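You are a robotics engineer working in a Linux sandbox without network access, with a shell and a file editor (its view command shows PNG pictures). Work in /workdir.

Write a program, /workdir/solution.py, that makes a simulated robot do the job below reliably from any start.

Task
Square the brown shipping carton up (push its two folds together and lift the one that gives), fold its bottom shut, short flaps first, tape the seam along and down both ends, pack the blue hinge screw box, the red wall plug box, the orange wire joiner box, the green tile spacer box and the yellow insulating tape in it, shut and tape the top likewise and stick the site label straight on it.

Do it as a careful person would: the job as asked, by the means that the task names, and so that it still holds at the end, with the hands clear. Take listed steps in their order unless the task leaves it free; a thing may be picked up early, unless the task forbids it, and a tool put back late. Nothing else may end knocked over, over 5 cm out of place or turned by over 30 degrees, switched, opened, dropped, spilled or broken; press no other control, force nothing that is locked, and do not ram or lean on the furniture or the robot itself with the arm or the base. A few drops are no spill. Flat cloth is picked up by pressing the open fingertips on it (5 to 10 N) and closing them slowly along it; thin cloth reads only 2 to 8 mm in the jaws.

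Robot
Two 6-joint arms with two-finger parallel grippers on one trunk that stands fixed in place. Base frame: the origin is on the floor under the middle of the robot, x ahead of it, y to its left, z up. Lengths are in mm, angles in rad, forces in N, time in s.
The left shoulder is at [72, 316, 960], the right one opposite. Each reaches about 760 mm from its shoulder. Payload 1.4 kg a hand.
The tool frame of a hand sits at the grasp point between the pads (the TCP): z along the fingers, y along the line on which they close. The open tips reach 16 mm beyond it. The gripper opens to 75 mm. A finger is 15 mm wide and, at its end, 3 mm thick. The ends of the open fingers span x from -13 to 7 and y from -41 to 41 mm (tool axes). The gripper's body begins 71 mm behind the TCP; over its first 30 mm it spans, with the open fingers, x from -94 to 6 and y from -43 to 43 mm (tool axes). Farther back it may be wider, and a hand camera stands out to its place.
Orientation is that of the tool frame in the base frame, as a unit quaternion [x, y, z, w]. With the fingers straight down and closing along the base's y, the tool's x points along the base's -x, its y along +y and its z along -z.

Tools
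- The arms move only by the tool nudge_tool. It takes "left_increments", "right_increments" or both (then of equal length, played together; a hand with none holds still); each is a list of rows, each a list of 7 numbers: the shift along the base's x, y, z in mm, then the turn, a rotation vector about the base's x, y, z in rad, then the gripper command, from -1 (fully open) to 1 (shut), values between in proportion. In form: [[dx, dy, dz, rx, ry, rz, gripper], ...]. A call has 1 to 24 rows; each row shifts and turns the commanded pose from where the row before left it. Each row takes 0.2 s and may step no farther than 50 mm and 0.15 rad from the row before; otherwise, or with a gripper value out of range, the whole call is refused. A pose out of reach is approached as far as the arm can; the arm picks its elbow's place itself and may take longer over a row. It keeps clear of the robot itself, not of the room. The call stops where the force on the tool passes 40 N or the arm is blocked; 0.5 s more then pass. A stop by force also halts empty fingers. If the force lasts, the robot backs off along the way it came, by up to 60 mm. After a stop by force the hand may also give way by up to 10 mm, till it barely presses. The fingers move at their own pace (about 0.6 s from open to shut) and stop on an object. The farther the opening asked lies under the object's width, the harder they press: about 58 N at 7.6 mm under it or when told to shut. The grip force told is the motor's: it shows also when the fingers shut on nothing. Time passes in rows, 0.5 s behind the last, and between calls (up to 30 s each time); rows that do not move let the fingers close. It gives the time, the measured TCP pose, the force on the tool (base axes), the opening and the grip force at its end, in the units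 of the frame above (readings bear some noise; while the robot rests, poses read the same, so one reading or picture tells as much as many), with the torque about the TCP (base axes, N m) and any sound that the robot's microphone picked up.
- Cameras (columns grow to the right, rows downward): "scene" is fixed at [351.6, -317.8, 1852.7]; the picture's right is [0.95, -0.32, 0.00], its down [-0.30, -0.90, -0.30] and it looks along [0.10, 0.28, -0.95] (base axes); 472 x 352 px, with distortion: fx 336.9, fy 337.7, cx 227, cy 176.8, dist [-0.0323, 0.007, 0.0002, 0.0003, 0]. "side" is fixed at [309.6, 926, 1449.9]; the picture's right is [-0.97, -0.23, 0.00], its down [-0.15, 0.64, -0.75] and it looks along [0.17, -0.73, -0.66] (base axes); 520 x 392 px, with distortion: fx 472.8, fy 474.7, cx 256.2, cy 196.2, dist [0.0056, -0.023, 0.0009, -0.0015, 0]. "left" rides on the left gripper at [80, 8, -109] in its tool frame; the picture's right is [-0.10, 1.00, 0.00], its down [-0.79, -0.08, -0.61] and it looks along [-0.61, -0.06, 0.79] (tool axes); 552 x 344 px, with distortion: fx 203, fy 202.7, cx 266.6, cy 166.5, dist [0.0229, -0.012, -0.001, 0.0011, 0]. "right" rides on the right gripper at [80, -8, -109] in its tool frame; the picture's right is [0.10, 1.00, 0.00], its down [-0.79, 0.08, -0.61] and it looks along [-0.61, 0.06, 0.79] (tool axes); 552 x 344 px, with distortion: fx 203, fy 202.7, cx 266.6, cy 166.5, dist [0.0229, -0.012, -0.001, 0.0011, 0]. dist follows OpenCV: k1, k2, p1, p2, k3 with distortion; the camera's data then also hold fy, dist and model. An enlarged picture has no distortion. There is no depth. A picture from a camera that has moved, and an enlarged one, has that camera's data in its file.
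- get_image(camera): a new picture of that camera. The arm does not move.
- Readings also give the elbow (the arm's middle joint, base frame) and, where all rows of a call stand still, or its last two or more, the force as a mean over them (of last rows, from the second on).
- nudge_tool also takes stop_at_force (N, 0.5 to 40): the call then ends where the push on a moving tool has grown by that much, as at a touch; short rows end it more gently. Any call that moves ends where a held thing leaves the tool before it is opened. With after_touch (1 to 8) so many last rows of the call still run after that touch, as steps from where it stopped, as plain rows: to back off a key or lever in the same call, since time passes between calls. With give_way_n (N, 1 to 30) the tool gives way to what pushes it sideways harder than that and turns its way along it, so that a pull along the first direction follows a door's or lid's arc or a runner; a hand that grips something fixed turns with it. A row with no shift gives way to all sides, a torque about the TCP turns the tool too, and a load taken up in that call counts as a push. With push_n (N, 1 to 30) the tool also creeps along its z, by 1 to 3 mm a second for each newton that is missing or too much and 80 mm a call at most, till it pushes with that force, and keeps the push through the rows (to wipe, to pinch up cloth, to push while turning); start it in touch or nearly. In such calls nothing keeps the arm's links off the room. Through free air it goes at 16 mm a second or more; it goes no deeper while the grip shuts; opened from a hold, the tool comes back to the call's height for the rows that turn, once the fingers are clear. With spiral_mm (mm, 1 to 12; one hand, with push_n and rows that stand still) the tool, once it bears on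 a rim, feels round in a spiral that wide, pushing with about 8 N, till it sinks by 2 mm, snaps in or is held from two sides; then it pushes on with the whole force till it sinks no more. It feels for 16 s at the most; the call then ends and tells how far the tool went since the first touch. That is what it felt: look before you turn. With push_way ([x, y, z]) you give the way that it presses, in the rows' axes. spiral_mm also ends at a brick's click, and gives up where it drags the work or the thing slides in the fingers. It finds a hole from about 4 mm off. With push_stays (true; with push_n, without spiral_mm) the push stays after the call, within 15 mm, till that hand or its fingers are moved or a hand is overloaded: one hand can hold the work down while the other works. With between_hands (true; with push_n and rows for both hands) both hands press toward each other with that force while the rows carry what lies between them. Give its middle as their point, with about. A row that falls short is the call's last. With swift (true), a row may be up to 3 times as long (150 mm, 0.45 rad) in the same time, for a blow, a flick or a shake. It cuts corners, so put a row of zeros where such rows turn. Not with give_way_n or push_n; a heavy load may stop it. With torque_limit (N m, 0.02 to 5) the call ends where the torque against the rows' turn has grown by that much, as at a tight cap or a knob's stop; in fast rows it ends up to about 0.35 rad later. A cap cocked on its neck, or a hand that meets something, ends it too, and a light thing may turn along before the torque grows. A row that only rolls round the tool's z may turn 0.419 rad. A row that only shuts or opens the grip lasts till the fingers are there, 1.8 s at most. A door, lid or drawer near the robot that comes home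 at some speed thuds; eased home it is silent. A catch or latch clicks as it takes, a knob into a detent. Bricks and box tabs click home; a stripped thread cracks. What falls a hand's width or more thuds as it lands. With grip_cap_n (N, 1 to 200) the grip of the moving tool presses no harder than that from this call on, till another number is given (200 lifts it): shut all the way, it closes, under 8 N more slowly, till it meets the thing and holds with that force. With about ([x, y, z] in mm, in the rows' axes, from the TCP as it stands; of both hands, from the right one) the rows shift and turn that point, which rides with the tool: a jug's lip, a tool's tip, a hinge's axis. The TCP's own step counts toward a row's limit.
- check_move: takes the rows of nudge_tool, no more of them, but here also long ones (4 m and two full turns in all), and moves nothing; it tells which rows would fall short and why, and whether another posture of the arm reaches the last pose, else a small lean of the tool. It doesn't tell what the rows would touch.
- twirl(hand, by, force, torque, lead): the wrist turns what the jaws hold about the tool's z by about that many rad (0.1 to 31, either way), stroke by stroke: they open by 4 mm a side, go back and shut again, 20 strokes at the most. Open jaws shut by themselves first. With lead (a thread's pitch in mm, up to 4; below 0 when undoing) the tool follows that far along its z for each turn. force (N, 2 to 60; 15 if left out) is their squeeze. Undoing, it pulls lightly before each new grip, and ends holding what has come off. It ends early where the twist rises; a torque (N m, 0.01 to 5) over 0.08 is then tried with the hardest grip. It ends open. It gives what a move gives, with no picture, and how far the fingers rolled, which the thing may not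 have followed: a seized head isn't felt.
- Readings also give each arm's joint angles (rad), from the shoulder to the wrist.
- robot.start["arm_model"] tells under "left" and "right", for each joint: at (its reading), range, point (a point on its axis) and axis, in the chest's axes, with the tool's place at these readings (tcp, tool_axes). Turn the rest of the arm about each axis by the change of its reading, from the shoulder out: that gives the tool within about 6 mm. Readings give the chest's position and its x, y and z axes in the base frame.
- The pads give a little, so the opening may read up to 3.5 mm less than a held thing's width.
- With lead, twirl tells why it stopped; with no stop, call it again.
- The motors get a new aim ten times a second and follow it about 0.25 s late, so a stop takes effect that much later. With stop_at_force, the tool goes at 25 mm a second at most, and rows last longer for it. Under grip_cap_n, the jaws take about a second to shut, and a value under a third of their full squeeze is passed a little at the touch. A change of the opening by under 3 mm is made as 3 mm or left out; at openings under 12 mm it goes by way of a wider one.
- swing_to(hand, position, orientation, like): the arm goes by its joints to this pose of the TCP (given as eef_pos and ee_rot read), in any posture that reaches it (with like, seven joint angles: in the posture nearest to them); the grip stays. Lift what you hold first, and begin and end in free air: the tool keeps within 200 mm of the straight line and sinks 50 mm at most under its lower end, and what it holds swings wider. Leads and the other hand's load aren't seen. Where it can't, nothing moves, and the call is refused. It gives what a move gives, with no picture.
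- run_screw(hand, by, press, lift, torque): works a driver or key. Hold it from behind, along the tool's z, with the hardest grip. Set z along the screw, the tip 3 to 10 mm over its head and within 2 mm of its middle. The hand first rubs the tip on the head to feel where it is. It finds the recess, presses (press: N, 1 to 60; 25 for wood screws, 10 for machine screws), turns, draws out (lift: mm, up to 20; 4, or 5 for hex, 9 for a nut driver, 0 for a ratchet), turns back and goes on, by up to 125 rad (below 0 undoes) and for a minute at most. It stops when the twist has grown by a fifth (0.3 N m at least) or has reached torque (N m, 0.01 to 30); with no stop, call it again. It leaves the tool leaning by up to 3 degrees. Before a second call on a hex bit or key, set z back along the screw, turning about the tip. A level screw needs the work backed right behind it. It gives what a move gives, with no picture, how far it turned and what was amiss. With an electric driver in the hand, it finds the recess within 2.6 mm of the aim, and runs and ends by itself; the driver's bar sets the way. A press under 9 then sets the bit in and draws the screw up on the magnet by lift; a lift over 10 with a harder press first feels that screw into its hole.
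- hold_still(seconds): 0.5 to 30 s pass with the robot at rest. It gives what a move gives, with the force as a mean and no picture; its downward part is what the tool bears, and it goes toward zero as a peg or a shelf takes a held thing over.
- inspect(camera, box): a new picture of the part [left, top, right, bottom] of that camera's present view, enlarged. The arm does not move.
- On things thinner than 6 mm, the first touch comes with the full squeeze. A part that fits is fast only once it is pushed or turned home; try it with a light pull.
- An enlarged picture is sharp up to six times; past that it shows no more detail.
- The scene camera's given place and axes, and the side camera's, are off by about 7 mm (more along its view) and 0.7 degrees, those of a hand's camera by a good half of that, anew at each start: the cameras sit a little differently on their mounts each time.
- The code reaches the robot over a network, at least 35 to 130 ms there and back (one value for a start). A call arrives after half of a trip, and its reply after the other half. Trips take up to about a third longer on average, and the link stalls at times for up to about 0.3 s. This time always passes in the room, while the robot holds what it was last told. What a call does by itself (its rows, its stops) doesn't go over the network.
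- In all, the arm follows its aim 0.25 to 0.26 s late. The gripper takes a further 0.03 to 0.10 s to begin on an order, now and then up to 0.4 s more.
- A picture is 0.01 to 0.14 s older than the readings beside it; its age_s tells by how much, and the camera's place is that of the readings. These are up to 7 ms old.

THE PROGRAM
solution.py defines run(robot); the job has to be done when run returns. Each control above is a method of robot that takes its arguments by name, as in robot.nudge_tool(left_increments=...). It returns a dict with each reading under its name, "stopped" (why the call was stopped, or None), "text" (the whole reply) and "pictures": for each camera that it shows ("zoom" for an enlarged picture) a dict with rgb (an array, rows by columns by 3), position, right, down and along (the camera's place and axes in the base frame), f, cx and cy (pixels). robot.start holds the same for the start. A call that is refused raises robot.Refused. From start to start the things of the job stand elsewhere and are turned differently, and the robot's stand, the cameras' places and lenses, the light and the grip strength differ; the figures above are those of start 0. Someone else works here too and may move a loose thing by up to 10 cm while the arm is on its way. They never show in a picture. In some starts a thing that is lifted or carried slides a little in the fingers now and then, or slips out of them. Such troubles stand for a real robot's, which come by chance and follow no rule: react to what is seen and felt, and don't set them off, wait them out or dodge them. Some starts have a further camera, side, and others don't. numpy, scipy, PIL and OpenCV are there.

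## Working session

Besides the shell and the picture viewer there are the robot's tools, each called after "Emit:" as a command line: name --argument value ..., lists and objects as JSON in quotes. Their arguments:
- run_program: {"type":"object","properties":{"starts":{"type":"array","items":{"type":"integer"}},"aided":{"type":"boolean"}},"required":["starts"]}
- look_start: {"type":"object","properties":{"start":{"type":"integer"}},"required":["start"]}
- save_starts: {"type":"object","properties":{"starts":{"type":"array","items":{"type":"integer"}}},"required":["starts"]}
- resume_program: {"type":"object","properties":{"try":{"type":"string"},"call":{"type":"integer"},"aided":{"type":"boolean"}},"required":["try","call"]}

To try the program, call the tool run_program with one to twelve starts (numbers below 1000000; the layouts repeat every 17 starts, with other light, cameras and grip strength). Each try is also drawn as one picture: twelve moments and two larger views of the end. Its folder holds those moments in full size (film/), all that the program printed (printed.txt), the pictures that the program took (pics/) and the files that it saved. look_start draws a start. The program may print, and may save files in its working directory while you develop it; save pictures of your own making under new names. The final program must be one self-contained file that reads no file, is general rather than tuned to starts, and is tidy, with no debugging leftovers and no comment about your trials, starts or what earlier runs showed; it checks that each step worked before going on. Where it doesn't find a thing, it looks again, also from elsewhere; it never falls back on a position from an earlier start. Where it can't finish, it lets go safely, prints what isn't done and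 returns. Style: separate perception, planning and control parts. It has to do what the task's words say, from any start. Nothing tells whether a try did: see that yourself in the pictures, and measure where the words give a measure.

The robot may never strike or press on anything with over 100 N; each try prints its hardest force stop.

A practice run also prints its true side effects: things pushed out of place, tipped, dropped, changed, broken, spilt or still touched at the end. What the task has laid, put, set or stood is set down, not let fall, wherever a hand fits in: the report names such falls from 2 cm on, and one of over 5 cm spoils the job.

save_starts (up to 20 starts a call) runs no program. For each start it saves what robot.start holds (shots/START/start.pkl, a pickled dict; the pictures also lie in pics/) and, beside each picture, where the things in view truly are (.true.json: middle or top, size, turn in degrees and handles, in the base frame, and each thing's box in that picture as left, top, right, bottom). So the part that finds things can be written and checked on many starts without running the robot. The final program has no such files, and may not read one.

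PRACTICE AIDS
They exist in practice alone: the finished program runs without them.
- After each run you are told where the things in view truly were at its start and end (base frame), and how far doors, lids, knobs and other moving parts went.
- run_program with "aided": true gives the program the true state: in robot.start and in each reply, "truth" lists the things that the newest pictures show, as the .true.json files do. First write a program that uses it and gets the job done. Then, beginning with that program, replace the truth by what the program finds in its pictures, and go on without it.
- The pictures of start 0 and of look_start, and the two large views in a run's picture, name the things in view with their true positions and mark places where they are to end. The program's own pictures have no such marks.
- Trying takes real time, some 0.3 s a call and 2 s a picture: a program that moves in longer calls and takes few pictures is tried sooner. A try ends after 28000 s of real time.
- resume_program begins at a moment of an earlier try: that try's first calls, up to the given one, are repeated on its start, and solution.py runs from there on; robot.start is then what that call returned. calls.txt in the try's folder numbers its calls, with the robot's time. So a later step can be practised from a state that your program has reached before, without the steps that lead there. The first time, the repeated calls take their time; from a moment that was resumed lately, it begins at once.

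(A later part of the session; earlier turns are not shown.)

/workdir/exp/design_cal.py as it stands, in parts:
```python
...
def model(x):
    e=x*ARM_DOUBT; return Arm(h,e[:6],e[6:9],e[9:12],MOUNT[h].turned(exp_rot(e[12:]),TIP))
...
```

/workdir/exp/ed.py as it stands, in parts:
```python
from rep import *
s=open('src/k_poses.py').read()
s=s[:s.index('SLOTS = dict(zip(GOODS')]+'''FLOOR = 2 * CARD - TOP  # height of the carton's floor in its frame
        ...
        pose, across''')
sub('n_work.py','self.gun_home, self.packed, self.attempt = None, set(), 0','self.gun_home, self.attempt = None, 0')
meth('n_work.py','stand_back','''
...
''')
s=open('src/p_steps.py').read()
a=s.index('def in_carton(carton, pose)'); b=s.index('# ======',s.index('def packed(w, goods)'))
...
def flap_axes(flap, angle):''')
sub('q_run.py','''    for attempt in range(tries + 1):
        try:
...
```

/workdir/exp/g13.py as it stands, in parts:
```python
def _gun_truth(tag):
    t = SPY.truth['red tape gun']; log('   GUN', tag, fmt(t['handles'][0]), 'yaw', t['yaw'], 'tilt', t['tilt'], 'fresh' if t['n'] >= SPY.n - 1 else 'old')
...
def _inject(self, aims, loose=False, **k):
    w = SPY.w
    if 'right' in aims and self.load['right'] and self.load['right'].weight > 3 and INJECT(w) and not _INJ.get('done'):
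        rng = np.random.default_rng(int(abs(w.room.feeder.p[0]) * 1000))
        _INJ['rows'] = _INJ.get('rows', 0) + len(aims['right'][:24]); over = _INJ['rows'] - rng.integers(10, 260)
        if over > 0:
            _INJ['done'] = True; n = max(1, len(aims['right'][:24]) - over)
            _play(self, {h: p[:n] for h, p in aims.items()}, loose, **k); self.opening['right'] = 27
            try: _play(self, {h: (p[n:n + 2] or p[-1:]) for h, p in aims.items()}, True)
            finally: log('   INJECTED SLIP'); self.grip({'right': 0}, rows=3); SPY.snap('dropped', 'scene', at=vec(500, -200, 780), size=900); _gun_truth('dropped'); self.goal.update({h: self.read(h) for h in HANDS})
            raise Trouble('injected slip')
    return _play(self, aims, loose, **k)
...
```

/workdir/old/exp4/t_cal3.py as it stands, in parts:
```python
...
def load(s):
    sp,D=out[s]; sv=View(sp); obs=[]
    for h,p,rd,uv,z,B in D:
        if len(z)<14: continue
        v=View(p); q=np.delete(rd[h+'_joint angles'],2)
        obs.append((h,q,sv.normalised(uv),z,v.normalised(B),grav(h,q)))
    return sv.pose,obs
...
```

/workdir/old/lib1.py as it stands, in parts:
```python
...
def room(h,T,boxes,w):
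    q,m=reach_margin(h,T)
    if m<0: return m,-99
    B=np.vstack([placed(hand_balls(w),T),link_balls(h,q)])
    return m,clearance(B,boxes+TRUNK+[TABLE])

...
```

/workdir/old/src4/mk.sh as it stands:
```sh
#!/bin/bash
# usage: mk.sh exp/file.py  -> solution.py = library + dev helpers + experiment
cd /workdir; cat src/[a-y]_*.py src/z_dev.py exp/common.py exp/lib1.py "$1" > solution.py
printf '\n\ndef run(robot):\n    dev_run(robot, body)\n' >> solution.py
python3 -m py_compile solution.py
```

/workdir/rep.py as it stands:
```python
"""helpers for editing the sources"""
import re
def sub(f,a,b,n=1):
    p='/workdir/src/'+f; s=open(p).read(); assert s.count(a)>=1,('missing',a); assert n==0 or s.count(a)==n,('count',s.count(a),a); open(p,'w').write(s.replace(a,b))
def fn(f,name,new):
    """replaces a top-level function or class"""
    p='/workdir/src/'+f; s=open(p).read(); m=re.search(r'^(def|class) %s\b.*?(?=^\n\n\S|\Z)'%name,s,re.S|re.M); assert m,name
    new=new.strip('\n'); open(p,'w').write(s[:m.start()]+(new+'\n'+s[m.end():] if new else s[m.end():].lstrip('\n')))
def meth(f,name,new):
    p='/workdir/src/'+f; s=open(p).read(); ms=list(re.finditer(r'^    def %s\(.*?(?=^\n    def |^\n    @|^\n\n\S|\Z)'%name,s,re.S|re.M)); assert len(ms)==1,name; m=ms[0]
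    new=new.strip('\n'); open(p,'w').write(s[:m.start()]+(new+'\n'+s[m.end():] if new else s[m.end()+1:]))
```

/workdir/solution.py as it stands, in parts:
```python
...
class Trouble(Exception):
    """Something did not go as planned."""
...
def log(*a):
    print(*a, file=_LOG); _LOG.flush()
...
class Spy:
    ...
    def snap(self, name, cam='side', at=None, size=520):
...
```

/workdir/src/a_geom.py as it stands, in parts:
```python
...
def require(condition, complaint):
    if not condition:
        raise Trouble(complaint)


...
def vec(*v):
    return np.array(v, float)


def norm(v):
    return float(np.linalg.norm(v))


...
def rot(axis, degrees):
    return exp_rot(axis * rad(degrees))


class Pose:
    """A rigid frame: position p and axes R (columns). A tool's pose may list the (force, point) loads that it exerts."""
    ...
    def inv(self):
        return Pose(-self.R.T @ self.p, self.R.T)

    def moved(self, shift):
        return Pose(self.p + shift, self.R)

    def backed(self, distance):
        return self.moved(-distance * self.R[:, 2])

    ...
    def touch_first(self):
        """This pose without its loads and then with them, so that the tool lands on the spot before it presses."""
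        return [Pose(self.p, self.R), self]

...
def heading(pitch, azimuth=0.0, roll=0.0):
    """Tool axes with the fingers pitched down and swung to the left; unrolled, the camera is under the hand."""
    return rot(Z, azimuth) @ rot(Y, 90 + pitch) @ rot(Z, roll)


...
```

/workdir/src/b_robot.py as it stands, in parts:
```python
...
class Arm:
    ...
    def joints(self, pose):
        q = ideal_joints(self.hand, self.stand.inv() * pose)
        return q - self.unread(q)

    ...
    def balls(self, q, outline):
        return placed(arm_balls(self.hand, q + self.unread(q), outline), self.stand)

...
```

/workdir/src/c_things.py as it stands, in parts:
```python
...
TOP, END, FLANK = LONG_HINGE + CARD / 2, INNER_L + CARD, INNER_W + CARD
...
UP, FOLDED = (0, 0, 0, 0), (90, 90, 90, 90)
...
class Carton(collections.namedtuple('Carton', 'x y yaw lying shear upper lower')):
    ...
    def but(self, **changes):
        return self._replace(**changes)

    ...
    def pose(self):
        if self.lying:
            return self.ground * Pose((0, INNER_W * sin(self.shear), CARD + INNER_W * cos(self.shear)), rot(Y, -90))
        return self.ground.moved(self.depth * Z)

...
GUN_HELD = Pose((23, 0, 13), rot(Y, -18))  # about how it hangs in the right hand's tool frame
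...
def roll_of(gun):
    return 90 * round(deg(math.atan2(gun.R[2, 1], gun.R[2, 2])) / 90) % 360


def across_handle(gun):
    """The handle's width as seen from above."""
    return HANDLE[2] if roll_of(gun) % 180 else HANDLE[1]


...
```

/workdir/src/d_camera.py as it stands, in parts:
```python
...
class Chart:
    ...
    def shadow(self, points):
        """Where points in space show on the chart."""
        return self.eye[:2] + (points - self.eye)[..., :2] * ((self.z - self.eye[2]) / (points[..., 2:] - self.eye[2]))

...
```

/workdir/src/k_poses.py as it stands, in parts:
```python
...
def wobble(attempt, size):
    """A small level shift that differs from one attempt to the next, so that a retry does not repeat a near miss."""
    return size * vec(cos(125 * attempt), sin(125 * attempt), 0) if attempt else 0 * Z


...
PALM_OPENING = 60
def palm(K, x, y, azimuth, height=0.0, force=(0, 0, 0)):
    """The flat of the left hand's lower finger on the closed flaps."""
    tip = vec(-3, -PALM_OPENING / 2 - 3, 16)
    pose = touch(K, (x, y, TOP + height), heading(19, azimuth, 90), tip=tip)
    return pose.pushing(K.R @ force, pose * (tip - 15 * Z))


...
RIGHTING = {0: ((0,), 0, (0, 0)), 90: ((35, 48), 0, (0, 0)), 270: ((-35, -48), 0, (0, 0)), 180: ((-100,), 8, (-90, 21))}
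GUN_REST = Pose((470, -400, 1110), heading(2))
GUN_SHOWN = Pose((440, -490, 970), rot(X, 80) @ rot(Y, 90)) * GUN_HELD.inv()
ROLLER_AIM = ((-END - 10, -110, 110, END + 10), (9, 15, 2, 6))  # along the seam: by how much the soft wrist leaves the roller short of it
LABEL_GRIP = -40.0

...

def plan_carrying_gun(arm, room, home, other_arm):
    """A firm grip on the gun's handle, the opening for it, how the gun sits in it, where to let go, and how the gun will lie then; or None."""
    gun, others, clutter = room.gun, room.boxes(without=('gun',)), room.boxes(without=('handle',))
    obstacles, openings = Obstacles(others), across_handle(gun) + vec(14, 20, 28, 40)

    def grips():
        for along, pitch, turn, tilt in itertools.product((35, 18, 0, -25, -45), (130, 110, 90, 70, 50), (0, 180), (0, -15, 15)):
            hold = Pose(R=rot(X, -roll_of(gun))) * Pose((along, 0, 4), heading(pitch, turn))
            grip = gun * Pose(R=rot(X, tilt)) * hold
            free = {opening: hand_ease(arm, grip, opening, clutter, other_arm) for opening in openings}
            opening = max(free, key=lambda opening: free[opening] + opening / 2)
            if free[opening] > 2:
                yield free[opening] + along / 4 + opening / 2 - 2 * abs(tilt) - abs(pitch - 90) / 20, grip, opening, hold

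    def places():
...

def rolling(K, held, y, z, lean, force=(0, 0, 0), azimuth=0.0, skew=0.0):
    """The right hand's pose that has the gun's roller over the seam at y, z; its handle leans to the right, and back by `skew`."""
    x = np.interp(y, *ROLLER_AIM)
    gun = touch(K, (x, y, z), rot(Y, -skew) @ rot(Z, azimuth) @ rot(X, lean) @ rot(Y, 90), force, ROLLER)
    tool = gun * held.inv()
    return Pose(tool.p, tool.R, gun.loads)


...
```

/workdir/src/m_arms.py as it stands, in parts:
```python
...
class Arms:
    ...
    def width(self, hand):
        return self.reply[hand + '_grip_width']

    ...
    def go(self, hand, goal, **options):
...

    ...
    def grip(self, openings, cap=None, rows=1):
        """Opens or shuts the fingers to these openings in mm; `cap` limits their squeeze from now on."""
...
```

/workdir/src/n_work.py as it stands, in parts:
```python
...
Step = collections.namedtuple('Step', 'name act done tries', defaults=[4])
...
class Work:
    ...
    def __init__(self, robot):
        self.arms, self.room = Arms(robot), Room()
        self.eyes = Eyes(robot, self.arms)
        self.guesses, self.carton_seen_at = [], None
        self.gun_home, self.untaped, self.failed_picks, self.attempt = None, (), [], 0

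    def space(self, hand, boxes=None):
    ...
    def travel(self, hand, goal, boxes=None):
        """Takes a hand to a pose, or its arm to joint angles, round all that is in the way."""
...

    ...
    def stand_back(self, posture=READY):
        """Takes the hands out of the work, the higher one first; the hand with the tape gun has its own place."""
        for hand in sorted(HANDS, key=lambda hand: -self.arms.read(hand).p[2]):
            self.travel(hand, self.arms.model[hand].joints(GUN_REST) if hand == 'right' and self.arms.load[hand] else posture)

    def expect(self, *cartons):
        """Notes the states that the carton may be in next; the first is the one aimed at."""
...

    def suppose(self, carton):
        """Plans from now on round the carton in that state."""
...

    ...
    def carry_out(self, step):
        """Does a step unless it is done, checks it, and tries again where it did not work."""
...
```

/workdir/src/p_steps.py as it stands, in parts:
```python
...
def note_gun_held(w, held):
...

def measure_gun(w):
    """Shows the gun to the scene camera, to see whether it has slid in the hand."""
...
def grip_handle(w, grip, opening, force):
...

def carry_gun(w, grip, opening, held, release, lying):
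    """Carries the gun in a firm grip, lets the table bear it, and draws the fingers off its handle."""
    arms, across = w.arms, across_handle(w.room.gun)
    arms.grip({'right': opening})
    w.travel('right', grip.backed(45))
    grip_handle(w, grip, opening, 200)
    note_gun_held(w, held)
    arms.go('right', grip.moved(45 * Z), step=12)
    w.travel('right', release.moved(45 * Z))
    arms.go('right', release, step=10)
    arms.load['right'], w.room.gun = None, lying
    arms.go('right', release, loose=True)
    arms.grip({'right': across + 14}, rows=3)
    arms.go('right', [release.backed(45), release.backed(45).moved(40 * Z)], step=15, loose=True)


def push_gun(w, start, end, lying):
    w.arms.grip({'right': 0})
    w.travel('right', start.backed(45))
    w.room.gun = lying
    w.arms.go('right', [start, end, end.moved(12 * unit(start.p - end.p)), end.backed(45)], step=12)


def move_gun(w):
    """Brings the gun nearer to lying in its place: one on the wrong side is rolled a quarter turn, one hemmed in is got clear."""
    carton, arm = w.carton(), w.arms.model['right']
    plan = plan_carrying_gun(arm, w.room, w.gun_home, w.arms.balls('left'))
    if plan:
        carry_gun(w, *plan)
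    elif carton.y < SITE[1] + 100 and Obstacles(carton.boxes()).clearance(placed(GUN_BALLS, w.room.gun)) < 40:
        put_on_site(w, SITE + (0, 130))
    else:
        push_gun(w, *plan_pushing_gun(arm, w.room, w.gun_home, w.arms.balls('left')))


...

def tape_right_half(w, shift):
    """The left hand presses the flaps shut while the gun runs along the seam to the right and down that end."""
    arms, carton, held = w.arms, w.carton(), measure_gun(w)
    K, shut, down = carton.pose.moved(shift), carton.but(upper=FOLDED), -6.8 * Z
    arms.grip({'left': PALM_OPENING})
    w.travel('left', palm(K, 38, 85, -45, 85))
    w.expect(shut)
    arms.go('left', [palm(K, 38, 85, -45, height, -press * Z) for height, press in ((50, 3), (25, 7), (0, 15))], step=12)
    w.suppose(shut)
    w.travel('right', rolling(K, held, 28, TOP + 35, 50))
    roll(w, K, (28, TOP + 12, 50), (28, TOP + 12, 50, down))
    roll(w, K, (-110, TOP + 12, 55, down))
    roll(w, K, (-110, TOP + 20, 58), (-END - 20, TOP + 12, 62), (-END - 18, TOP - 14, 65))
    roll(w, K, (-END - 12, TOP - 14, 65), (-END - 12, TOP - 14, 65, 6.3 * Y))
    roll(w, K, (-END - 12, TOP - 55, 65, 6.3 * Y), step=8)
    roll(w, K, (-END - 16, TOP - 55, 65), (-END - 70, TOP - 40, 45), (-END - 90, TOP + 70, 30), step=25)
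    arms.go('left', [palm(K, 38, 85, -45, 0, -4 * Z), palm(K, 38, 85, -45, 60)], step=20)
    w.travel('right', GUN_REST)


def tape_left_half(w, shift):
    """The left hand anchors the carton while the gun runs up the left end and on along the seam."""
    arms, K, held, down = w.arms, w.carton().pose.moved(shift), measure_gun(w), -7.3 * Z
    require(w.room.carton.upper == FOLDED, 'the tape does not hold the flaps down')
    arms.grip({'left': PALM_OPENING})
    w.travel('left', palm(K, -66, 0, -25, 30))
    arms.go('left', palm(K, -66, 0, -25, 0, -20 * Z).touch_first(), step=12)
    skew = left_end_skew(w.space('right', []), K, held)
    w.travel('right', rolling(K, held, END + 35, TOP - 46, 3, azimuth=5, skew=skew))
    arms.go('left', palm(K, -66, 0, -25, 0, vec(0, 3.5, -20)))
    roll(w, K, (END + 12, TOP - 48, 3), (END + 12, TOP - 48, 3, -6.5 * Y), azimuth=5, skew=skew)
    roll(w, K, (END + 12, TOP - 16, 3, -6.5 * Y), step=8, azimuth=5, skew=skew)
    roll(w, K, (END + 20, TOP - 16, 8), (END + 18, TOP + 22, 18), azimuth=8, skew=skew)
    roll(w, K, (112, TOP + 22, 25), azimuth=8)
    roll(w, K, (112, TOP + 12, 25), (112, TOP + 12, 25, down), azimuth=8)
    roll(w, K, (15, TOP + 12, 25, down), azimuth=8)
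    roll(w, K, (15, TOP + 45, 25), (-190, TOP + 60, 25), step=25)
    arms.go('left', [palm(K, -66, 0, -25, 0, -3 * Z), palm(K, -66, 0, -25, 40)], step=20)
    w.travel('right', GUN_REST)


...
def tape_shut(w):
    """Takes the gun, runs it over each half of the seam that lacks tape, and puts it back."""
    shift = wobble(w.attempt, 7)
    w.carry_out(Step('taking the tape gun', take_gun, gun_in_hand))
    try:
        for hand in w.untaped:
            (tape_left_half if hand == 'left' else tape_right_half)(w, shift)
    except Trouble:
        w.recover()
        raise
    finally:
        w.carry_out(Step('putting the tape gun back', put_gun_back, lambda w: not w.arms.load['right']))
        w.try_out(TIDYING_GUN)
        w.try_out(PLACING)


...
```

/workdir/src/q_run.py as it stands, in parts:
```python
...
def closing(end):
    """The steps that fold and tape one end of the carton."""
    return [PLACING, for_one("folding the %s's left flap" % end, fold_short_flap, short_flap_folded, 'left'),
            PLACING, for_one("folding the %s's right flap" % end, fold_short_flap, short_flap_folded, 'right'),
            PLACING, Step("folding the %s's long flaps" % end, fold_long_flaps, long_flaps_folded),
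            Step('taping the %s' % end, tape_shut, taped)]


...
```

```bash
cd /workdir && python3 - <<'E'
from rep import *
# roller aim and passes
sub('k_poses.py',"""GUN_REST = Pose((470, -400, 1110), heading(2))
GUN_SHOWN = Pose((440, -490, 970), rot(X, 80) @ rot(Y, 90)) * GUN_HELD.inv()
ROLLER_AIM = ((-END - 10, -110, 110, END + 10), (9, 15, 2, 6))  # along the seam: by how much the soft wrist leaves the roller short of it
""","""GUN_SHOWN = Pose((450, -500, 960), rot(X, 80) @ rot(Y, 90)) * GUN_HELD.inv()  # the hand that holds it low, beside the carton and in sight
ROLLER_AIM = ((-END - 10, -110, 20, 110, END + 10), (5, 14, 7.5, 8.5, 11))  # along the seam: how far the soft wrist leaves the roller short
SWAY = {'right': 5.5, 'left': -4.5}  # how far a carton that stands on its flaps yields to the palm while that half is taped
ROLLER_SHIFTS = (0, 7, -7, 13, -13)  # across the seam: the first pass, and those that follow one that missed it
""")
sub('k_poses.py',"def rolling(K,","""def seam_frame(carton, half, passes):
    \"\"\"The frame in which to tape a half of the seam that the gun has run over so many times in vain.\"\"\"
    return carton.pose * Pose((SWAY[half] * (carton.lower != FOLDED) + ROLLER_SHIFTS[passes % len(ROLLER_SHIFTS)]) * X)


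def rolling(K,""")
sub('n_work.py',"self.arms.model[hand].joints(GUN_REST)","self.arms.model[hand].joints(GUN_SHOWN)")
sub('n_work.py',"        self.gun_home, self.untaped, self.failed_picks, self.attempt = None, (), [], 0\n",
"""        self.gun_home, self.untaped, self.passes = None, (), collections.Counter()
        self.failed_picks, self.failed_holds, self.attempt = [], [], 0
""")
sub('p_steps.py',"""def tape_right_half(w, shift):
    \"\"\"The left hand presses the flaps shut while the gun runs along the seam to the right and down that end.\"\"\"
    arms, carton, held = w.arms, w.carton(), measure_gun(w)
    K, shut, down = carton.pose.moved(shift), carton.but(upper=FOLDED), -6.8 * Z
    arms.grip({'left': PALM_OPENING})
    w.travel('left', palm(K, 38, 85, -45, 85))
    w.expect(shut)
    arms.go('left', [palm(K, 38, 85, -45, height, -press * Z) for height, press in ((50, 3), (25, 7), (0, 15))], step=12)
    w.suppose(shut)
""","""def tape_right_half(w, carton, K, held):
    \"\"\"The left hand presses the flaps shut while the gun runs along the seam to the right and down that end.\"\"\"
    arms, shut, down = w.arms, carton.but(upper=FOLDED), -6.8 * Z
    pressing = ((0, 0), (0, 15)) if carton.upper == FOLDED else ((50, 3), (25, 7), (0, 15))
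    arms.grip({'left': PALM_OPENING})
    w.travel('left', palm(carton.pose, 38, 85, -45, 85))
    w.expect(shut)
    arms.go('left', [palm(carton.pose, 38, 85, -45, height, -press * Z) for height, press in pressing], step=12)
    w.suppose(shut)
""")
sub('p_steps.py',"""    arms.go('left', [palm(K, 38, 85, -45, 0, -4 * Z), palm(K, 38, 85, -45, 60)], step=20)
    w.travel('right', GUN_REST)
""","""    arms.go('left', [palm(carton.pose, 38, 85, -45, 0, -4 * Z), palm(carton.pose, 38, 85, -45, 60)], step=20)
""")
sub('p_steps.py',"""def tape_left_half(w, shift):
    \"\"\"The left hand anchors the carton while the gun runs up the left end and on along the seam.\"\"\"
    arms, K, held, down = w.arms, w.carton().pose.moved(shift), measure_gun(w), -7.3 * Z
    require(w.room.carton.upper == FOLDED, 'the tape does not hold the flaps down')
    arms.grip({'left': PALM_OPENING})
    w.travel('left', palm(K, -66, 0, -25, 30))
    arms.go('left', palm(K, -66, 0, -25, 0, -20 * Z).touch_first(), step=12)
""","""def tape_left_half(w, carton, K, held):
    \"\"\"The left hand anchors the carton, a full one more lightly, while the gun runs up the left end and on along the seam.\"\"\"
    arms, press, down = w.arms, 16 if w.room.packed else 20, -7.3 * Z
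    require(carton.upper == FOLDED, 'the tape does not hold the flaps down')
    arms.grip({'left': PALM_OPENING})
    w.travel('left', palm(carton.pose, -66, 0, -25, 30))
    arms.go('left', palm(carton.pose, -66, 0, -25, 0, -press * Z).touch_first(), step=12)
""")
sub('p_steps.py',"    arms.go('left', palm(K, -66, 0, -25, 0, vec(0, 3.5, -20)))\n","    arms.go('left', palm(carton.pose, -66, 0, -25, 0, vec(0, 3.5, -press)))\n")
sub('p_steps.py',"""    arms.go('left', [palm(K, -66, 0, -25, 0, -3 * Z), palm(K, -66, 0, -25, 40)], step=20)
    w.travel('right', GUN_REST)
""","""    arms.go('left', [palm(carton.pose, -66, 0, -25, 0, -3 * Z), palm(carton.pose, -66, 0, -25, 40)], step=20)
""")
sub('p_steps.py',"""    shift = wobble(w.attempt, 7)
    w.carry_out(Step('taking""","""    w.carry_out(Step('taking""")
sub('p_steps.py',"""        for hand in w.untaped:
            (tape_left_half if hand == 'left' else tape_right_half)(w, shift)
""","""        for half in w.untaped:
            carton, tape_half = w.carton(), tape_left_half if half == 'left' else tape_right_half
            tape_half(w, carton, seam_frame(carton, half, w.passes[half, carton.lower]), measure_gun(w))
            w.passes[half, carton.lower] += 1
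            w.stand_back()
""")
sub('q_run.py',"Step('taping the %s' % end, tape_shut, taped)]","Step('taping the %s' % end, tape_shut, taped, tries=7)]")
sub('d_camera.py',"((self.z - self.eye[2]) / (points[..., 2:] - self.eye[2]))","((self.eye[2] - self.z) / np.maximum(self.eye[2] - points[..., 2:], 20))")
# holds on the gun
sub('k_poses.py',"def plan_carrying_gun(arm, room, home, other_arm):","def plan_carrying_gun(arm, room, home, other_arm, failed):")
sub('k_poses.py',"""            if free[opening] > 2:
                yield free[opening] + along / 4 + opening / 2 - 2 * abs(tilt) - abs(pitch - 90) / 20, grip, opening, hold
""","""            shunned = 12 * sum(norm(hold.p - other.p) < 5 for other in failed)
            if free[opening] > 2 and (along < 30 or roll_of(gun) == 0):  # farther along, the fingers might catch the plate
                yield free[opening] + along / 4 + opening / 2 - 2 * abs(tilt) - abs(pitch - 90) / 20 - shunned, grip, opening, hold
""")
sub('p_steps.py',"w.gun_home, w.arms.balls('left'))\n    if plan:","w.gun_home, w.arms.balls('left'), w.failed_holds)\n    if plan:")
fn('p_steps.py','carry_gun','''
def carry_gun(w, grip, opening, held, release, lying):
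    """Carries the gun in a firm grip, lets the table bear it, and draws the fingers off its handle."""
    arms, across = w.arms, across_handle(w.room.gun)
    arms.grip({'right': opening})
    w.travel('right', grip.backed(45))
    w.failed_holds.append(held.inv())
    grip_handle(w, grip, opening, 200)
    w.failed_holds.clear()
    lain, _ = w.room.gun, note_gun_held(w, held)
    try:
        arms.go('right', grip.moved(45 * Z), step=12)
        w.travel('right', release.moved(45 * Z))
    except Trouble:
        require(arms.width('right') > 10, 'the tape gun slid out of the fingers')
        release, lying = grip, lain
    arms.go('right', [release.moved(45 * Z), release], step=10)
    arms.load['right'], w.room.gun = None, lying
    arms.go('right', release, loose=True)
    arms.grip({'right': across + 14}, rows=3)
    arms.go('right', [release.backed(45), release.backed(45).moved(40 * Z)], step=15, loose=True)
''')
E
grep -n "^import\|^from" src/a_geom.py; grep -n "lower" src/c_things.py | head; grep -n "^FOLDED\|^UP\|UP,\|UP =" src/c_things.py; sed -n 165,187p src/z_dev.py | cut -c1-260; grep -n "plan_carrying_gun" exp/*.py dry.py | cut -c1-140
```

```text
6:import collections
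7:import contextlib
8:import copy
9:import functools
10:import itertools
11:import math
12:import re
14:import cv2
15:import numpy as np
16:from scipy.optimize import least_squares, minimize
17:from scipy.spatial.distance import cdist
18:from scipy.spatial.transform import Rotation
21:class Carton(collections.namedtuple('Carton', 'x y yaw lying shear upper lower')):
36:        """From the middle down to the lower end."""
37:        return TOP if self.lower == FOLDED else LONG_HINGE + FLAP - 1
57:        for (middle, out, span, hinge), upper, lower in zip(walls, self.upper, self.lower):
60:            for up, angle in ((1, upper), (-1, lower)):
67:        shut = [up for up, flaps in ((1, self.upper), (-1, self.lower)) if flaps == FOLDED]
17:UP, FOLDED = (0, 0, 0, 0), (90, 90, 90, 90)
def run(robot):
    global SPY
    SPY = Spy(robot); first = 0; t0 = time.process_time()
    found = sorted(glob.glob('/workdir/runs/*/ck_%s.pkl' % _key(robot.start)), key=os.path.getmtime) if robot.start['time_s'] > 0.5 else []
    if found:
        first, SPY.n, w, T, SPY.cams = _load(found[0], SPY); SPY.truth = dict(T, **SPY.truth); SPY.moved_at = SPY.n; log('resumed from', found[0])
    else:
        w = Work(SPY); SPY.cams = {k: v for k, v in robot.start['pictures'].items() if k not in HANDS}
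    SPY.w = w; i = first; w.room.__dict__.setdefault('gun_zone', None); w.__dict__.setdefault('failed_picks', []); w.__dict__.setdefault('attempt', 0); w.__dict__.setdefault('untaped', ('right', 'left'))
    if RENUMBER and found: first = i = RENUMBER
    try:
        before_all(w)
        for i, step in enumerate(STEPS):
            if first <= i <= LAST_STEP:
                if i in FORCE or (found and i == first): FORCE.discard(i); once = [False]; step = step._replace(done=lambda w, d=step.done, once=once: once.pop() if once else d(w))
                w.carry_out(_traced(i, step)._replace(tries=min(step.tries, TRIES) if TRIES < 4 else step.tries))
        w.stand_back(); _dump((min(LAST_STEP, i) + 1, SPY.moved_at, w, SPY.truth, SPY.cams), 'ck_%s.pkl' % _key(w.arms.reply))
        log('== end (resume at %d)' % SPY.moved_at); print('reached the end, cpu %.0f' % (time.process_time() - t0))
    except Trouble as e:
        log('GAVE UP', e); print('gave up at', i, STEPS[i].name, e)
    except Exception:
        log(traceback.format_exc()); print(traceback.format_exc().splitlines()[-1])
    pickle.dump(SPY.hist, open('hist.pkl', 'wb'))
exp/t21.py:17:        plan=plan_carrying_gun(A,room,home,L)
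exp/t22.py:13:        plan=plan_carrying_gun(A,room,home,L)
```

```bash
cd /workdir && python3 - <<'E'
from rep import *
sub('p_steps.py',"""            w.passes[half, carton.lower] += 1
            w.stand_back()
""","""            w.passes[half, carton.lower] += 1
""")
sub('z_dev.py',"w.__dict__.setdefault('attempt', 0);","w.__dict__.setdefault('attempt', 0); w.__dict__.setdefault('failed_holds', []); w.__dict__.setdefault('passes', collections.Counter());")
E
sed -i "s/self.load\['right'\].weight > 3 and INJECT(w)/self.load['right'].weight > 3 and self.width('right') < 27 and INJECT(w)/" exp/g13.py
sed -i 's/plan_carrying_gun(A,room,home,L)/plan_carrying_gun(A,room,home,L,[])/' exp/t21.py exp/t22.py
export OMP_NUM_THREADS=1; cat cfg.sh mk.sh; sed -n 1,200p dry.py | grep -n "GUN_\|held_gun\|argv\|print" | cut -c1-200
```

```text
#!/bin/bash
# cfg.sh 'python lines' [extra files]: build the dev program with these settings
cd /workdir; echo -e "$1" > exp/cfg.py; shift; for f in "$@"; do cat $f >> exp/cfg.py; done; ./mk.sh dev exp/cfg.py
#!/bin/bash
# mk.sh            -> final solution.py ;  mk.sh dev [extra.py] -> with the development layer
cd /workdir; cat src/[a-y]_*.py > solution.py
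if [ "$1" = dev ]; then cat src/z_dev.py $2 >> solution.py; fi
python3 -m py_compile solution.py
5:np.set_printoptions(precision=0,suppress=True,linewidth=200)
6:LAY=pickle.load(open('/workdir/old/lay.pkl','rb')); V='-v' in sys.argv
8:    if k not in sys.argv: return None
9:    i=sys.argv.index(k); v=sys.argv[i+1:i+1+n]; del sys.argv[i:i+1+n]; return v
17:    v=get(L,'gun'); v=vec(c[0]+24,c[1]-391,2) if v is None else v; room.gun=level_pose(v[0],v[1],GUN_Z,v[2])*Pose((-90,-17,0))
49:Eyes.held_gun=lambda s:GUN_HELD
84:for n in [int(a) for a in sys.argv[1:] if a.isdigit()] or range(17):
116:    print(k,'all %s'%min((b for a,b in v),key=lambda b:b or 0) if len({a for a,b in v})==len(ALL)>2 else ' '.join('L%d'%a+('' if b is None else ':%d'%b) for a,b in v))
117:print('calls/robot s/cpu',' '.join(STAT[:3]))
```

```bash
cd /workdir && export OMP_NUM_THREADS=1; ./mk.sh && (timeout 560 ./dry.py 0 1 3 5 13 -m 0 > /tmp/d1.txt 2>&1 & timeout 560 ./dry.py 7 8 12 15 16 -m 0 > /tmp/d2.txt 2>&1; wait); tail -25 /tmp/d1.txt | cut -c1-200; tail -25 /tmp/d2.txt | cut -c1-200
```

```text
2 pin_lower_layer:4 lo L1:0 L3:2
2 pin_lower_layer:7 lo L1:1 L3:4
2 square_up:12 ro L13:2
9 fold_long_flaps:10 rc all -8
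9 fold_long_flaps:34 lc all -13
9 fold_long_flaps:35 lc all -13
10 grip_handle:5 ro L0:5 L1:5 L5:5 L13:5
14 second go L13
15 second go L13
16 second go L0
17 second go L1 L3
18 set_down:6 lm3 L0:4
24 fold_long_flaps:10 rc all -8
24 fold_long_flaps:34 lc all -13
24 fold_long_flaps:35 lc all -13
27 carry_gun:15 rt all -4
calls/robot s/cpu 0:313/766/44 1:313/764/39 3:318/781/37
2 square_up:11 ro L7:5
2 square_up:12 ro L7:1
9 fold_long_flaps:10 rc all -8
9 fold_long_flaps:34 lc all -13
9 fold_long_flaps:35 lc all -13
10 grip_handle:5 ro L8:5 L16:5
10 take_gun:11 ro L12:-3
15 set_down:6 lm3 L15:3
16 second go L8 L16
17 second go L7 L12 L16
24 fold_long_flaps:10 rc all -8
24 fold_long_flaps:34 lc all -13
24 fold_long_flaps:35 lc all -13
27 carry_gun:15 rt all -4
calls/robot s/cpu 7:318/773/44 8:318/778/41 12:320/790/42
```

```bash
cd /workdir && cat > exp/g14.py <<'E'
_mg = measure_gun; _SH = {}
def measure_gun(w):
    if SHOWN_DROP(w) and not _SH.get('done'):
        _SH['n'] = _SH.get('n', 0) + 1
        if _SH['n'] > int(abs(w.room.feeder.p[0]) * 1000) % 3:
            _SH['done'] = True; w.travel('right', GUN_SHOWN); w.arms.grip({'right': 30}, rows=4); log('   INJECTED SLIP'); w.arms.grip({'right': 0}, rows=3)
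            SPY.snap('dropped', 'scene', at=vec(500, -200, 780), size=900); _gun_truth('dropped'); raise Trouble('injected slip')
    return _mg(w)
E
./cfg.sh "INJECT=lambda w: False\nSHOWN_DROP=lambda w: w.room.carton.lower == FOLDED" exp/g13.py exp/g14.py && tail -12 solution.py | cut -c1-120 && grep -n "^LAST_STEP\|^TRIES\|^FORCE" solution.py
```

```text
            finally: log('   INJECTED SLIP'); self.grip({'right': 0}, rows=3); SPY.snap('dropped', 'scene', at=vec(500, 
            raise Trouble('injected slip')
    return _play(self, aims, loose, **k)
Arms.play = _inject
_mg = measure_gun; _SH = {}
def measure_gun(w):
    if SHOWN_DROP(w) and not _SH.get('done'):
        _SH['n'] = _SH.get('n', 0) + 1
        if _SH['n'] > int(abs(w.room.feeder.p[0]) * 1000) % 3:
            _SH['done'] = True; w.travel('right', GUN_SHOWN); w.arms.grip({'right': 30}, rows=4); log('   INJECTED SLIP'
            SPY.snap('dropped', 'scene', at=vec(500, -200, 780), size=900); _gun_truth('dropped'); raise Trouble('inject
    return _mg(w)
2608:LAST_STEP, SNAP, SNAP_CAMS, ASSIST, FORCE = 99, None, ('side',), set(), set()
```

Emit:
run_program --starts '[54,55,56,57,58,59,60,61,62,63,64,65]' --aided true

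```text
start 54: the program ran to its end; ended at 2199 s after 2174 calls; force stops 0; side effects: none; picture: runs/085_start54/film.png
truly, at the start (base frame, mm): brown shipping carton middle [405.0, -25.0, 742.0], turned -73.0 degrees; blue hinge screw box middle [632.0, 261.0, 759.0], turned 175.0 degrees; brown shipping carton inside top [362.0, -38.0, 828.0], turned -73.0 degrees; red wall plug box middle [317.0, 290.0, 760.0], turned 79.0 degrees; orange wire joiner box middle [416.0, 284.0, 758.0], turned -32.0 degrees; green tile spacer box middle [428.0, 179.0, 757.0], turned 72.0 degrees; yellow insulating tape middle [677.0, 352.0, 749.0], turned 29.0 degrees; site label middle [512.0, -556.0, 815.0], turned -129.0 degrees; brown shipping carton front bottom flap middle [315.0, -53.0, 742.0], turned to 0.0 degrees (shut 90.0, open 0.0); brown shipping carton left bottom flap middle [309.0, -18.0, 749.0], turned to 0.0 degrees (shut 90.0, open 0.0); brown shipping carton back bottom flap middle [366.0, -215.0, 752.0], turned to 0.0 degrees (shut 90.0, open 0.0); brown shipping carton left wall middle [395.0, 8.0, 749.0], turned to 2.0 degrees (shut 90.0, open 0.0); brown shipping carton back wall middle [455.0, -187.0, 752.0], turned to 178.0 degrees (shut 90.0, open 0.0); brown shipping carton front top flap middle [495.0, 3.0, 742.0], turned to 0.0 degrees (shut 90.0, open 0.0); brown shipping carton left top flap middle [481.0, 35.0, 749.0], turned to 0.0 degrees (shut 90.0, open 0.0); brown shipping carton back top flap middle [545.0, -160.0, 752.0], turned to 0.0 degrees (shut 90.0, open 0.0)
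truly, at the end (base frame, mm): brown shipping carton middle [520.0, -15.0, 792.0], turned -88.0 degrees; blue hinge screw box middle [482.0, -86.0, 766.0], turned 91.0 degrees; brown shipping carton inside top [433.0, -19.0, 748.0], turned -88.0 degrees; red wall plug box middle [404.0, -87.0, 767.0], turned 91.0 degrees; orange wire joiner box middle [479.0, 8.0, 764.0], turned -87.0 degrees; green tile spacer box middle [399.0, 9.0, 764.0], turned -87.0 degrees; yellow insulating tape middle [449.0, -83.0, 796.0], turned -78.0 degrees; site label middle [412.0, -20.0, 845.0], turned -3.0 degrees; label feeder middle [532.0, -573.0, 777.0], turned -129.0 degrees; red tape gun middle [531.0, -393.0, 769.0], turned 8.0 degrees
truly, parts that move: brown shipping carton front bottom flap turns from 90 (shut) to 0 (open) degrees: 0 at the start, -1.3 to 90.3 on the way, 90 at the end; brown shipping carton left bottom flap turns from 90 (shut) to 0 (open) degrees: 0 at the start, -0.1 to 121.8 on the way, 89.7 at the end; brown shipping carton back bottom flap turns from 90 (shut) to 0 (open) degrees: 0 at the start, -13.7 to 90.3 on the way, 90 at the end; brown shipping carton left wall turns from 90 (shut) to 0 (open) degrees: 2 at the start, 2 to 135 on the way, 89 at the end; brown shipping carton back wall turns from 90 (shut) to 0 (open) degrees: 178 at the start, 45 to 178 on the way, 91 at the end; brown shipping carton front top flap turns from 90 (shut) to 0 (open) degrees: 0 at the start, -10.6 to 90.3 on the way, 90.1 at the end; brown shipping carton left top flap turns from 90 (shut) to 0 (open) degrees: 0 at the start, -0.3 to 120.7 on the way, 89.8 at the end; brown shipping carton back top flap turns from 90 (shut) to 0 (open) degrees: 0 at the start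, -1.5 to 90.3 on the way, 89.9 at the end
reached the end, cpu 221

start 55: the program ran to its end; ended at 1407 s after 1123 calls; force stops 0; side effects: none; picture: runs/085_start55/film.png
truly, at the start (base frame, mm): brown shipping carton middle [499.0, 107.0, 742.0], turned -83.0 degrees; blue hinge screw box middle [369.0, 294.0, 759.0], turned 110.0 degrees; brown shipping carton inside top [455.0, 101.0, 828.0], turned -83.0 degrees; red wall plug box middle [479.0, 466.0, 760.0], turned 114.0 degrees; orange wire joiner box middle [537.0, 361.0, 758.0], turned -15.0 degrees; green tile spacer box middle [357.0, 452.0, 757.0], turned -69.0 degrees; yellow insulating tape middle [637.0, 421.0, 749.0], turned -110.0 degrees; site label middle [426.0, -443.0, 815.0], turned -72.0 degrees; label feeder middle [451.0, -435.0, 777.0], turned -72.0 degrees; brown shipping carton right bottom flap middle [436.0, -108.0, 745.0], turned to -0.0 degrees (shut 90.0, open 0.0); red tape gun middle [564.0, -235.0, 769.0], turned -2.0 degrees; brown shipping carton back bottom flap middle [428.0, -74.0, 752.0], turned to 0.0 degrees (shut 90.0, open 0.0); brown shipping carton back wall middle [521.0, -62.0, 752.0], turned to 178.0 degrees (shut 90.0, open 0.0)
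truly, at the end (base frame, mm): brown shipping carton middle [512.0, -14.0, 792.0], turned -87.0 degrees; brown shipping carton inside top [426.0, -19.0, 748.0], turned -87.0 degrees; red wall plug box middle [401.0, -77.0, 767.0], turned 92.0 degrees; orange wire joiner box middle [467.0, 10.0, 764.0], turned -89.0 degrees; yellow insulating tape middle [443.0, -74.0, 796.0], turned -172.0 degrees; site label middle [386.0, -13.0, 845.0], turned 3.0 degrees; label feeder middle [451.0, -455.0, 777.0], turned -83.0 degrees
truly, parts that move: brown shipping carton right bottom flap turns from 90 (shut) to 0 (open) degrees: -0 at the start, -0 to 115 on the way, 89.7 at the end; brown shipping carton back bottom flap turns from 90 (shut) to 0 (open) degrees: 0 at the start, -13 to 90.3 on the way, 90 at the end; brown shipping carton back wall turns from 90 (shut) to 0 (open) degrees: 178 at the start, 45 to 178 on the way, 88.9 at the end; brown shipping carton left bottom flap turns from 90 (shut) to 0 (open) degrees: 0 at the start, -0.5 to 122.4 on the way, 89.7 at the end; brown shipping carton left wall turns from 90 (shut) to 0 (open) degrees: 2 at the start, 2 to 91.1 on the way, 91.1 at the end; brown shipping carton front bottom flap turns from 90 (shut) to 0 (open) degrees: 0 at the start, -1.7 to 90.3 on the way, 90 at the end; brown shipping carton left top flap turns from 90 (shut) to 0 (open) degrees: 0 at the start, 0 to 121.6 on the way, 89.9 at the end; brown shipping carton front top flap turns from 90 (shut) to 0 (open) degrees: 0 at the start, -9.1 to 90.3 on the way, 90.1 at the end
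reached the end, cpu 118

start 56: the program ran to its end; ended at 675 s after 530 calls; force stops 0; side effects: px screws is still touched; picture: runs/085_start56/film.png
truly, at the start (base frame, mm): brown shipping carton middle [370.0, 0.0, 742.0], turned -90.0 degrees; blue hinge screw box middle [293.0, 357.0, 759.0], turned 36.0 degrees; brown shipping carton inside top [325.0, 0.0, 828.0], turned -90.0 degrees; red wall plug box middle [255.0, 186.0, 760.0], turned 117.0 degrees; orange wire joiner box middle [459.0, 380.0, 758.0], turned -22.0 degrees; green tile spacer box middle [366.0, 179.0, 757.0], turned -135.0 degrees; yellow insulating tape middle [540.0, 229.0, 749.0], turned -3.0 degrees; site label middle [290.0, -515.0, 815.0], turned -90.0 degrees; brown shipping carton back bottom flap middle [276.0, -170.0, 752.0], turned to 0.0 degrees (shut 90.0, open 0.0); brown shipping carton back wall middle [370.0, -170.0, 752.0], turned to 178.0 degrees (shut 90.0, open 0.0); brown shipping carton front bottom flap middle [276.0, 0.0, 742.0], turned to 0.0 degrees (shut 90.0, open 0.0); brown shipping carton left bottom flap middle [280.0, 35.0, 749.0], turned to 0.0 degrees (shut 90.0, open 0.0); brown shipping carton left wall middle [370.0, 35.0, 749.0], turned to 2.0 degrees (shut 90.0, open 0.0); brown shipping carton back top flap middle [464.0, -170.0, 752.0], turned to 0.0 degrees (shut 90.0, open 0.0); brown shipping carton right top flap middle [460.0, -205.0, 745.0], turned to -0.0 degrees (shut 90.0, open 0.0); brown shipping carton front top flap middle [464.0, 0.0, 742.0], turned to 0.0 degrees (shut 90.0, open 0.0)
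truly, at the end (base frame, mm): brown shipping carton middle [473.0, -225.0, 792.0], turned -100.0 degrees; blue hinge screw box middle [281.0, 508.0, 1036.0], turned 41.0 degrees; brown shipping carton inside top [387.0, -209.0, 748.0], turned -100.0 degrees; red wall plug box middle [255.0, 186.0, 760.0], turned 117.0 degrees; orange wire joiner box middle [459.0, 380.0, 758.0], turned -22.0 degrees; green tile spacer box middle [364.0, 191.0, 757.0], turned -138.0 degrees; yellow insulating tape middle [540.0, 229.0, 749.0], turned -3.0 degrees; site label middle [290.0, -515.0, 815.0], turned -90.0 degrees; brown shipping carton right top flap middle [365.0, -332.0, 882.0], turned to 0.0 degrees (shut 90.0, open 0.0); label feeder middle [316.0, -515.0, 777.0], turned -90.0 degrees; brown shipping carton right wall middle [365.0, -332.0, 792.0], turned to 87.8 degrees (shut 90.0, open 0.0); red tape gun middle [385.0, -404.0, 769.0], turned -4.0 degrees; brown shipping carton back top flap middle [301.0, -200.0, 886.0], turned to 1.0 degrees (shut 90.0, open 0.0); brown shipping carton front top flap middle [473.0, -225.0, 886.0], turned to -0.9 degrees (shut 90.0, open 0.0); brown shipping carton right bottom flap middle [371.0, -290.0, 746.0], turned to 89.9 degrees (shut 90.0, open 0.0); brown shipping carton back wall middle [301.0, -200.0, 792.0], turned to 92.2 degrees (shut 90.0, open 0.0)
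truly, parts that move: brown shipping carton back bottom flap turns from 90 (shut) to 0 (open) degrees: 0 at the start, -13.5 to 90.3 on the way, 90.1 at the end; brown shipping carton back wall turns from 90 (shut) to 0 (open) degrees: 178 at the start, 45 to 178 on the way, 92.2 at the end; brown shipping carton front bottom flap turns from 90 (shut) to 0 (open) degrees: 0 at the start, -1.5 to 90.3 on the way, 90.1 at the end; brown shipping carton left bottom flap turns from 90 (shut) to 0 (open) degrees: 0 at the start, -0.3 to 119.7 on the way, 89.8 at the end; brown shipping carton left wall turns from 90 (shut) to 0 (open) degrees: 2 at the start, 2 to 89.8 on the way, 87.8 at the end; brown shipping carton back top flap turns from 90 (shut) to 0 (open) degrees: 0 at the start, -1.1 to 1.7 on the way, 1 at the end; brown shipping carton right top flap turns from 90 (shut) to 0 (open) degrees: -0 at the start, -0 to -0 on the way, 0 at the end; brown shipping carton front top flap turns from 90 (shut) to 0 (open) degrees: 0 at the start, -9.5 to 3.5 on the way, -0.9 at the end
gave up at 14 packing the blue hinge screw box the carton is not to be made out

start 57: the program ran to its end; ended at 1525 s after 1229 calls; force stops 0; side effects: none; picture: runs/085_start57/film.png
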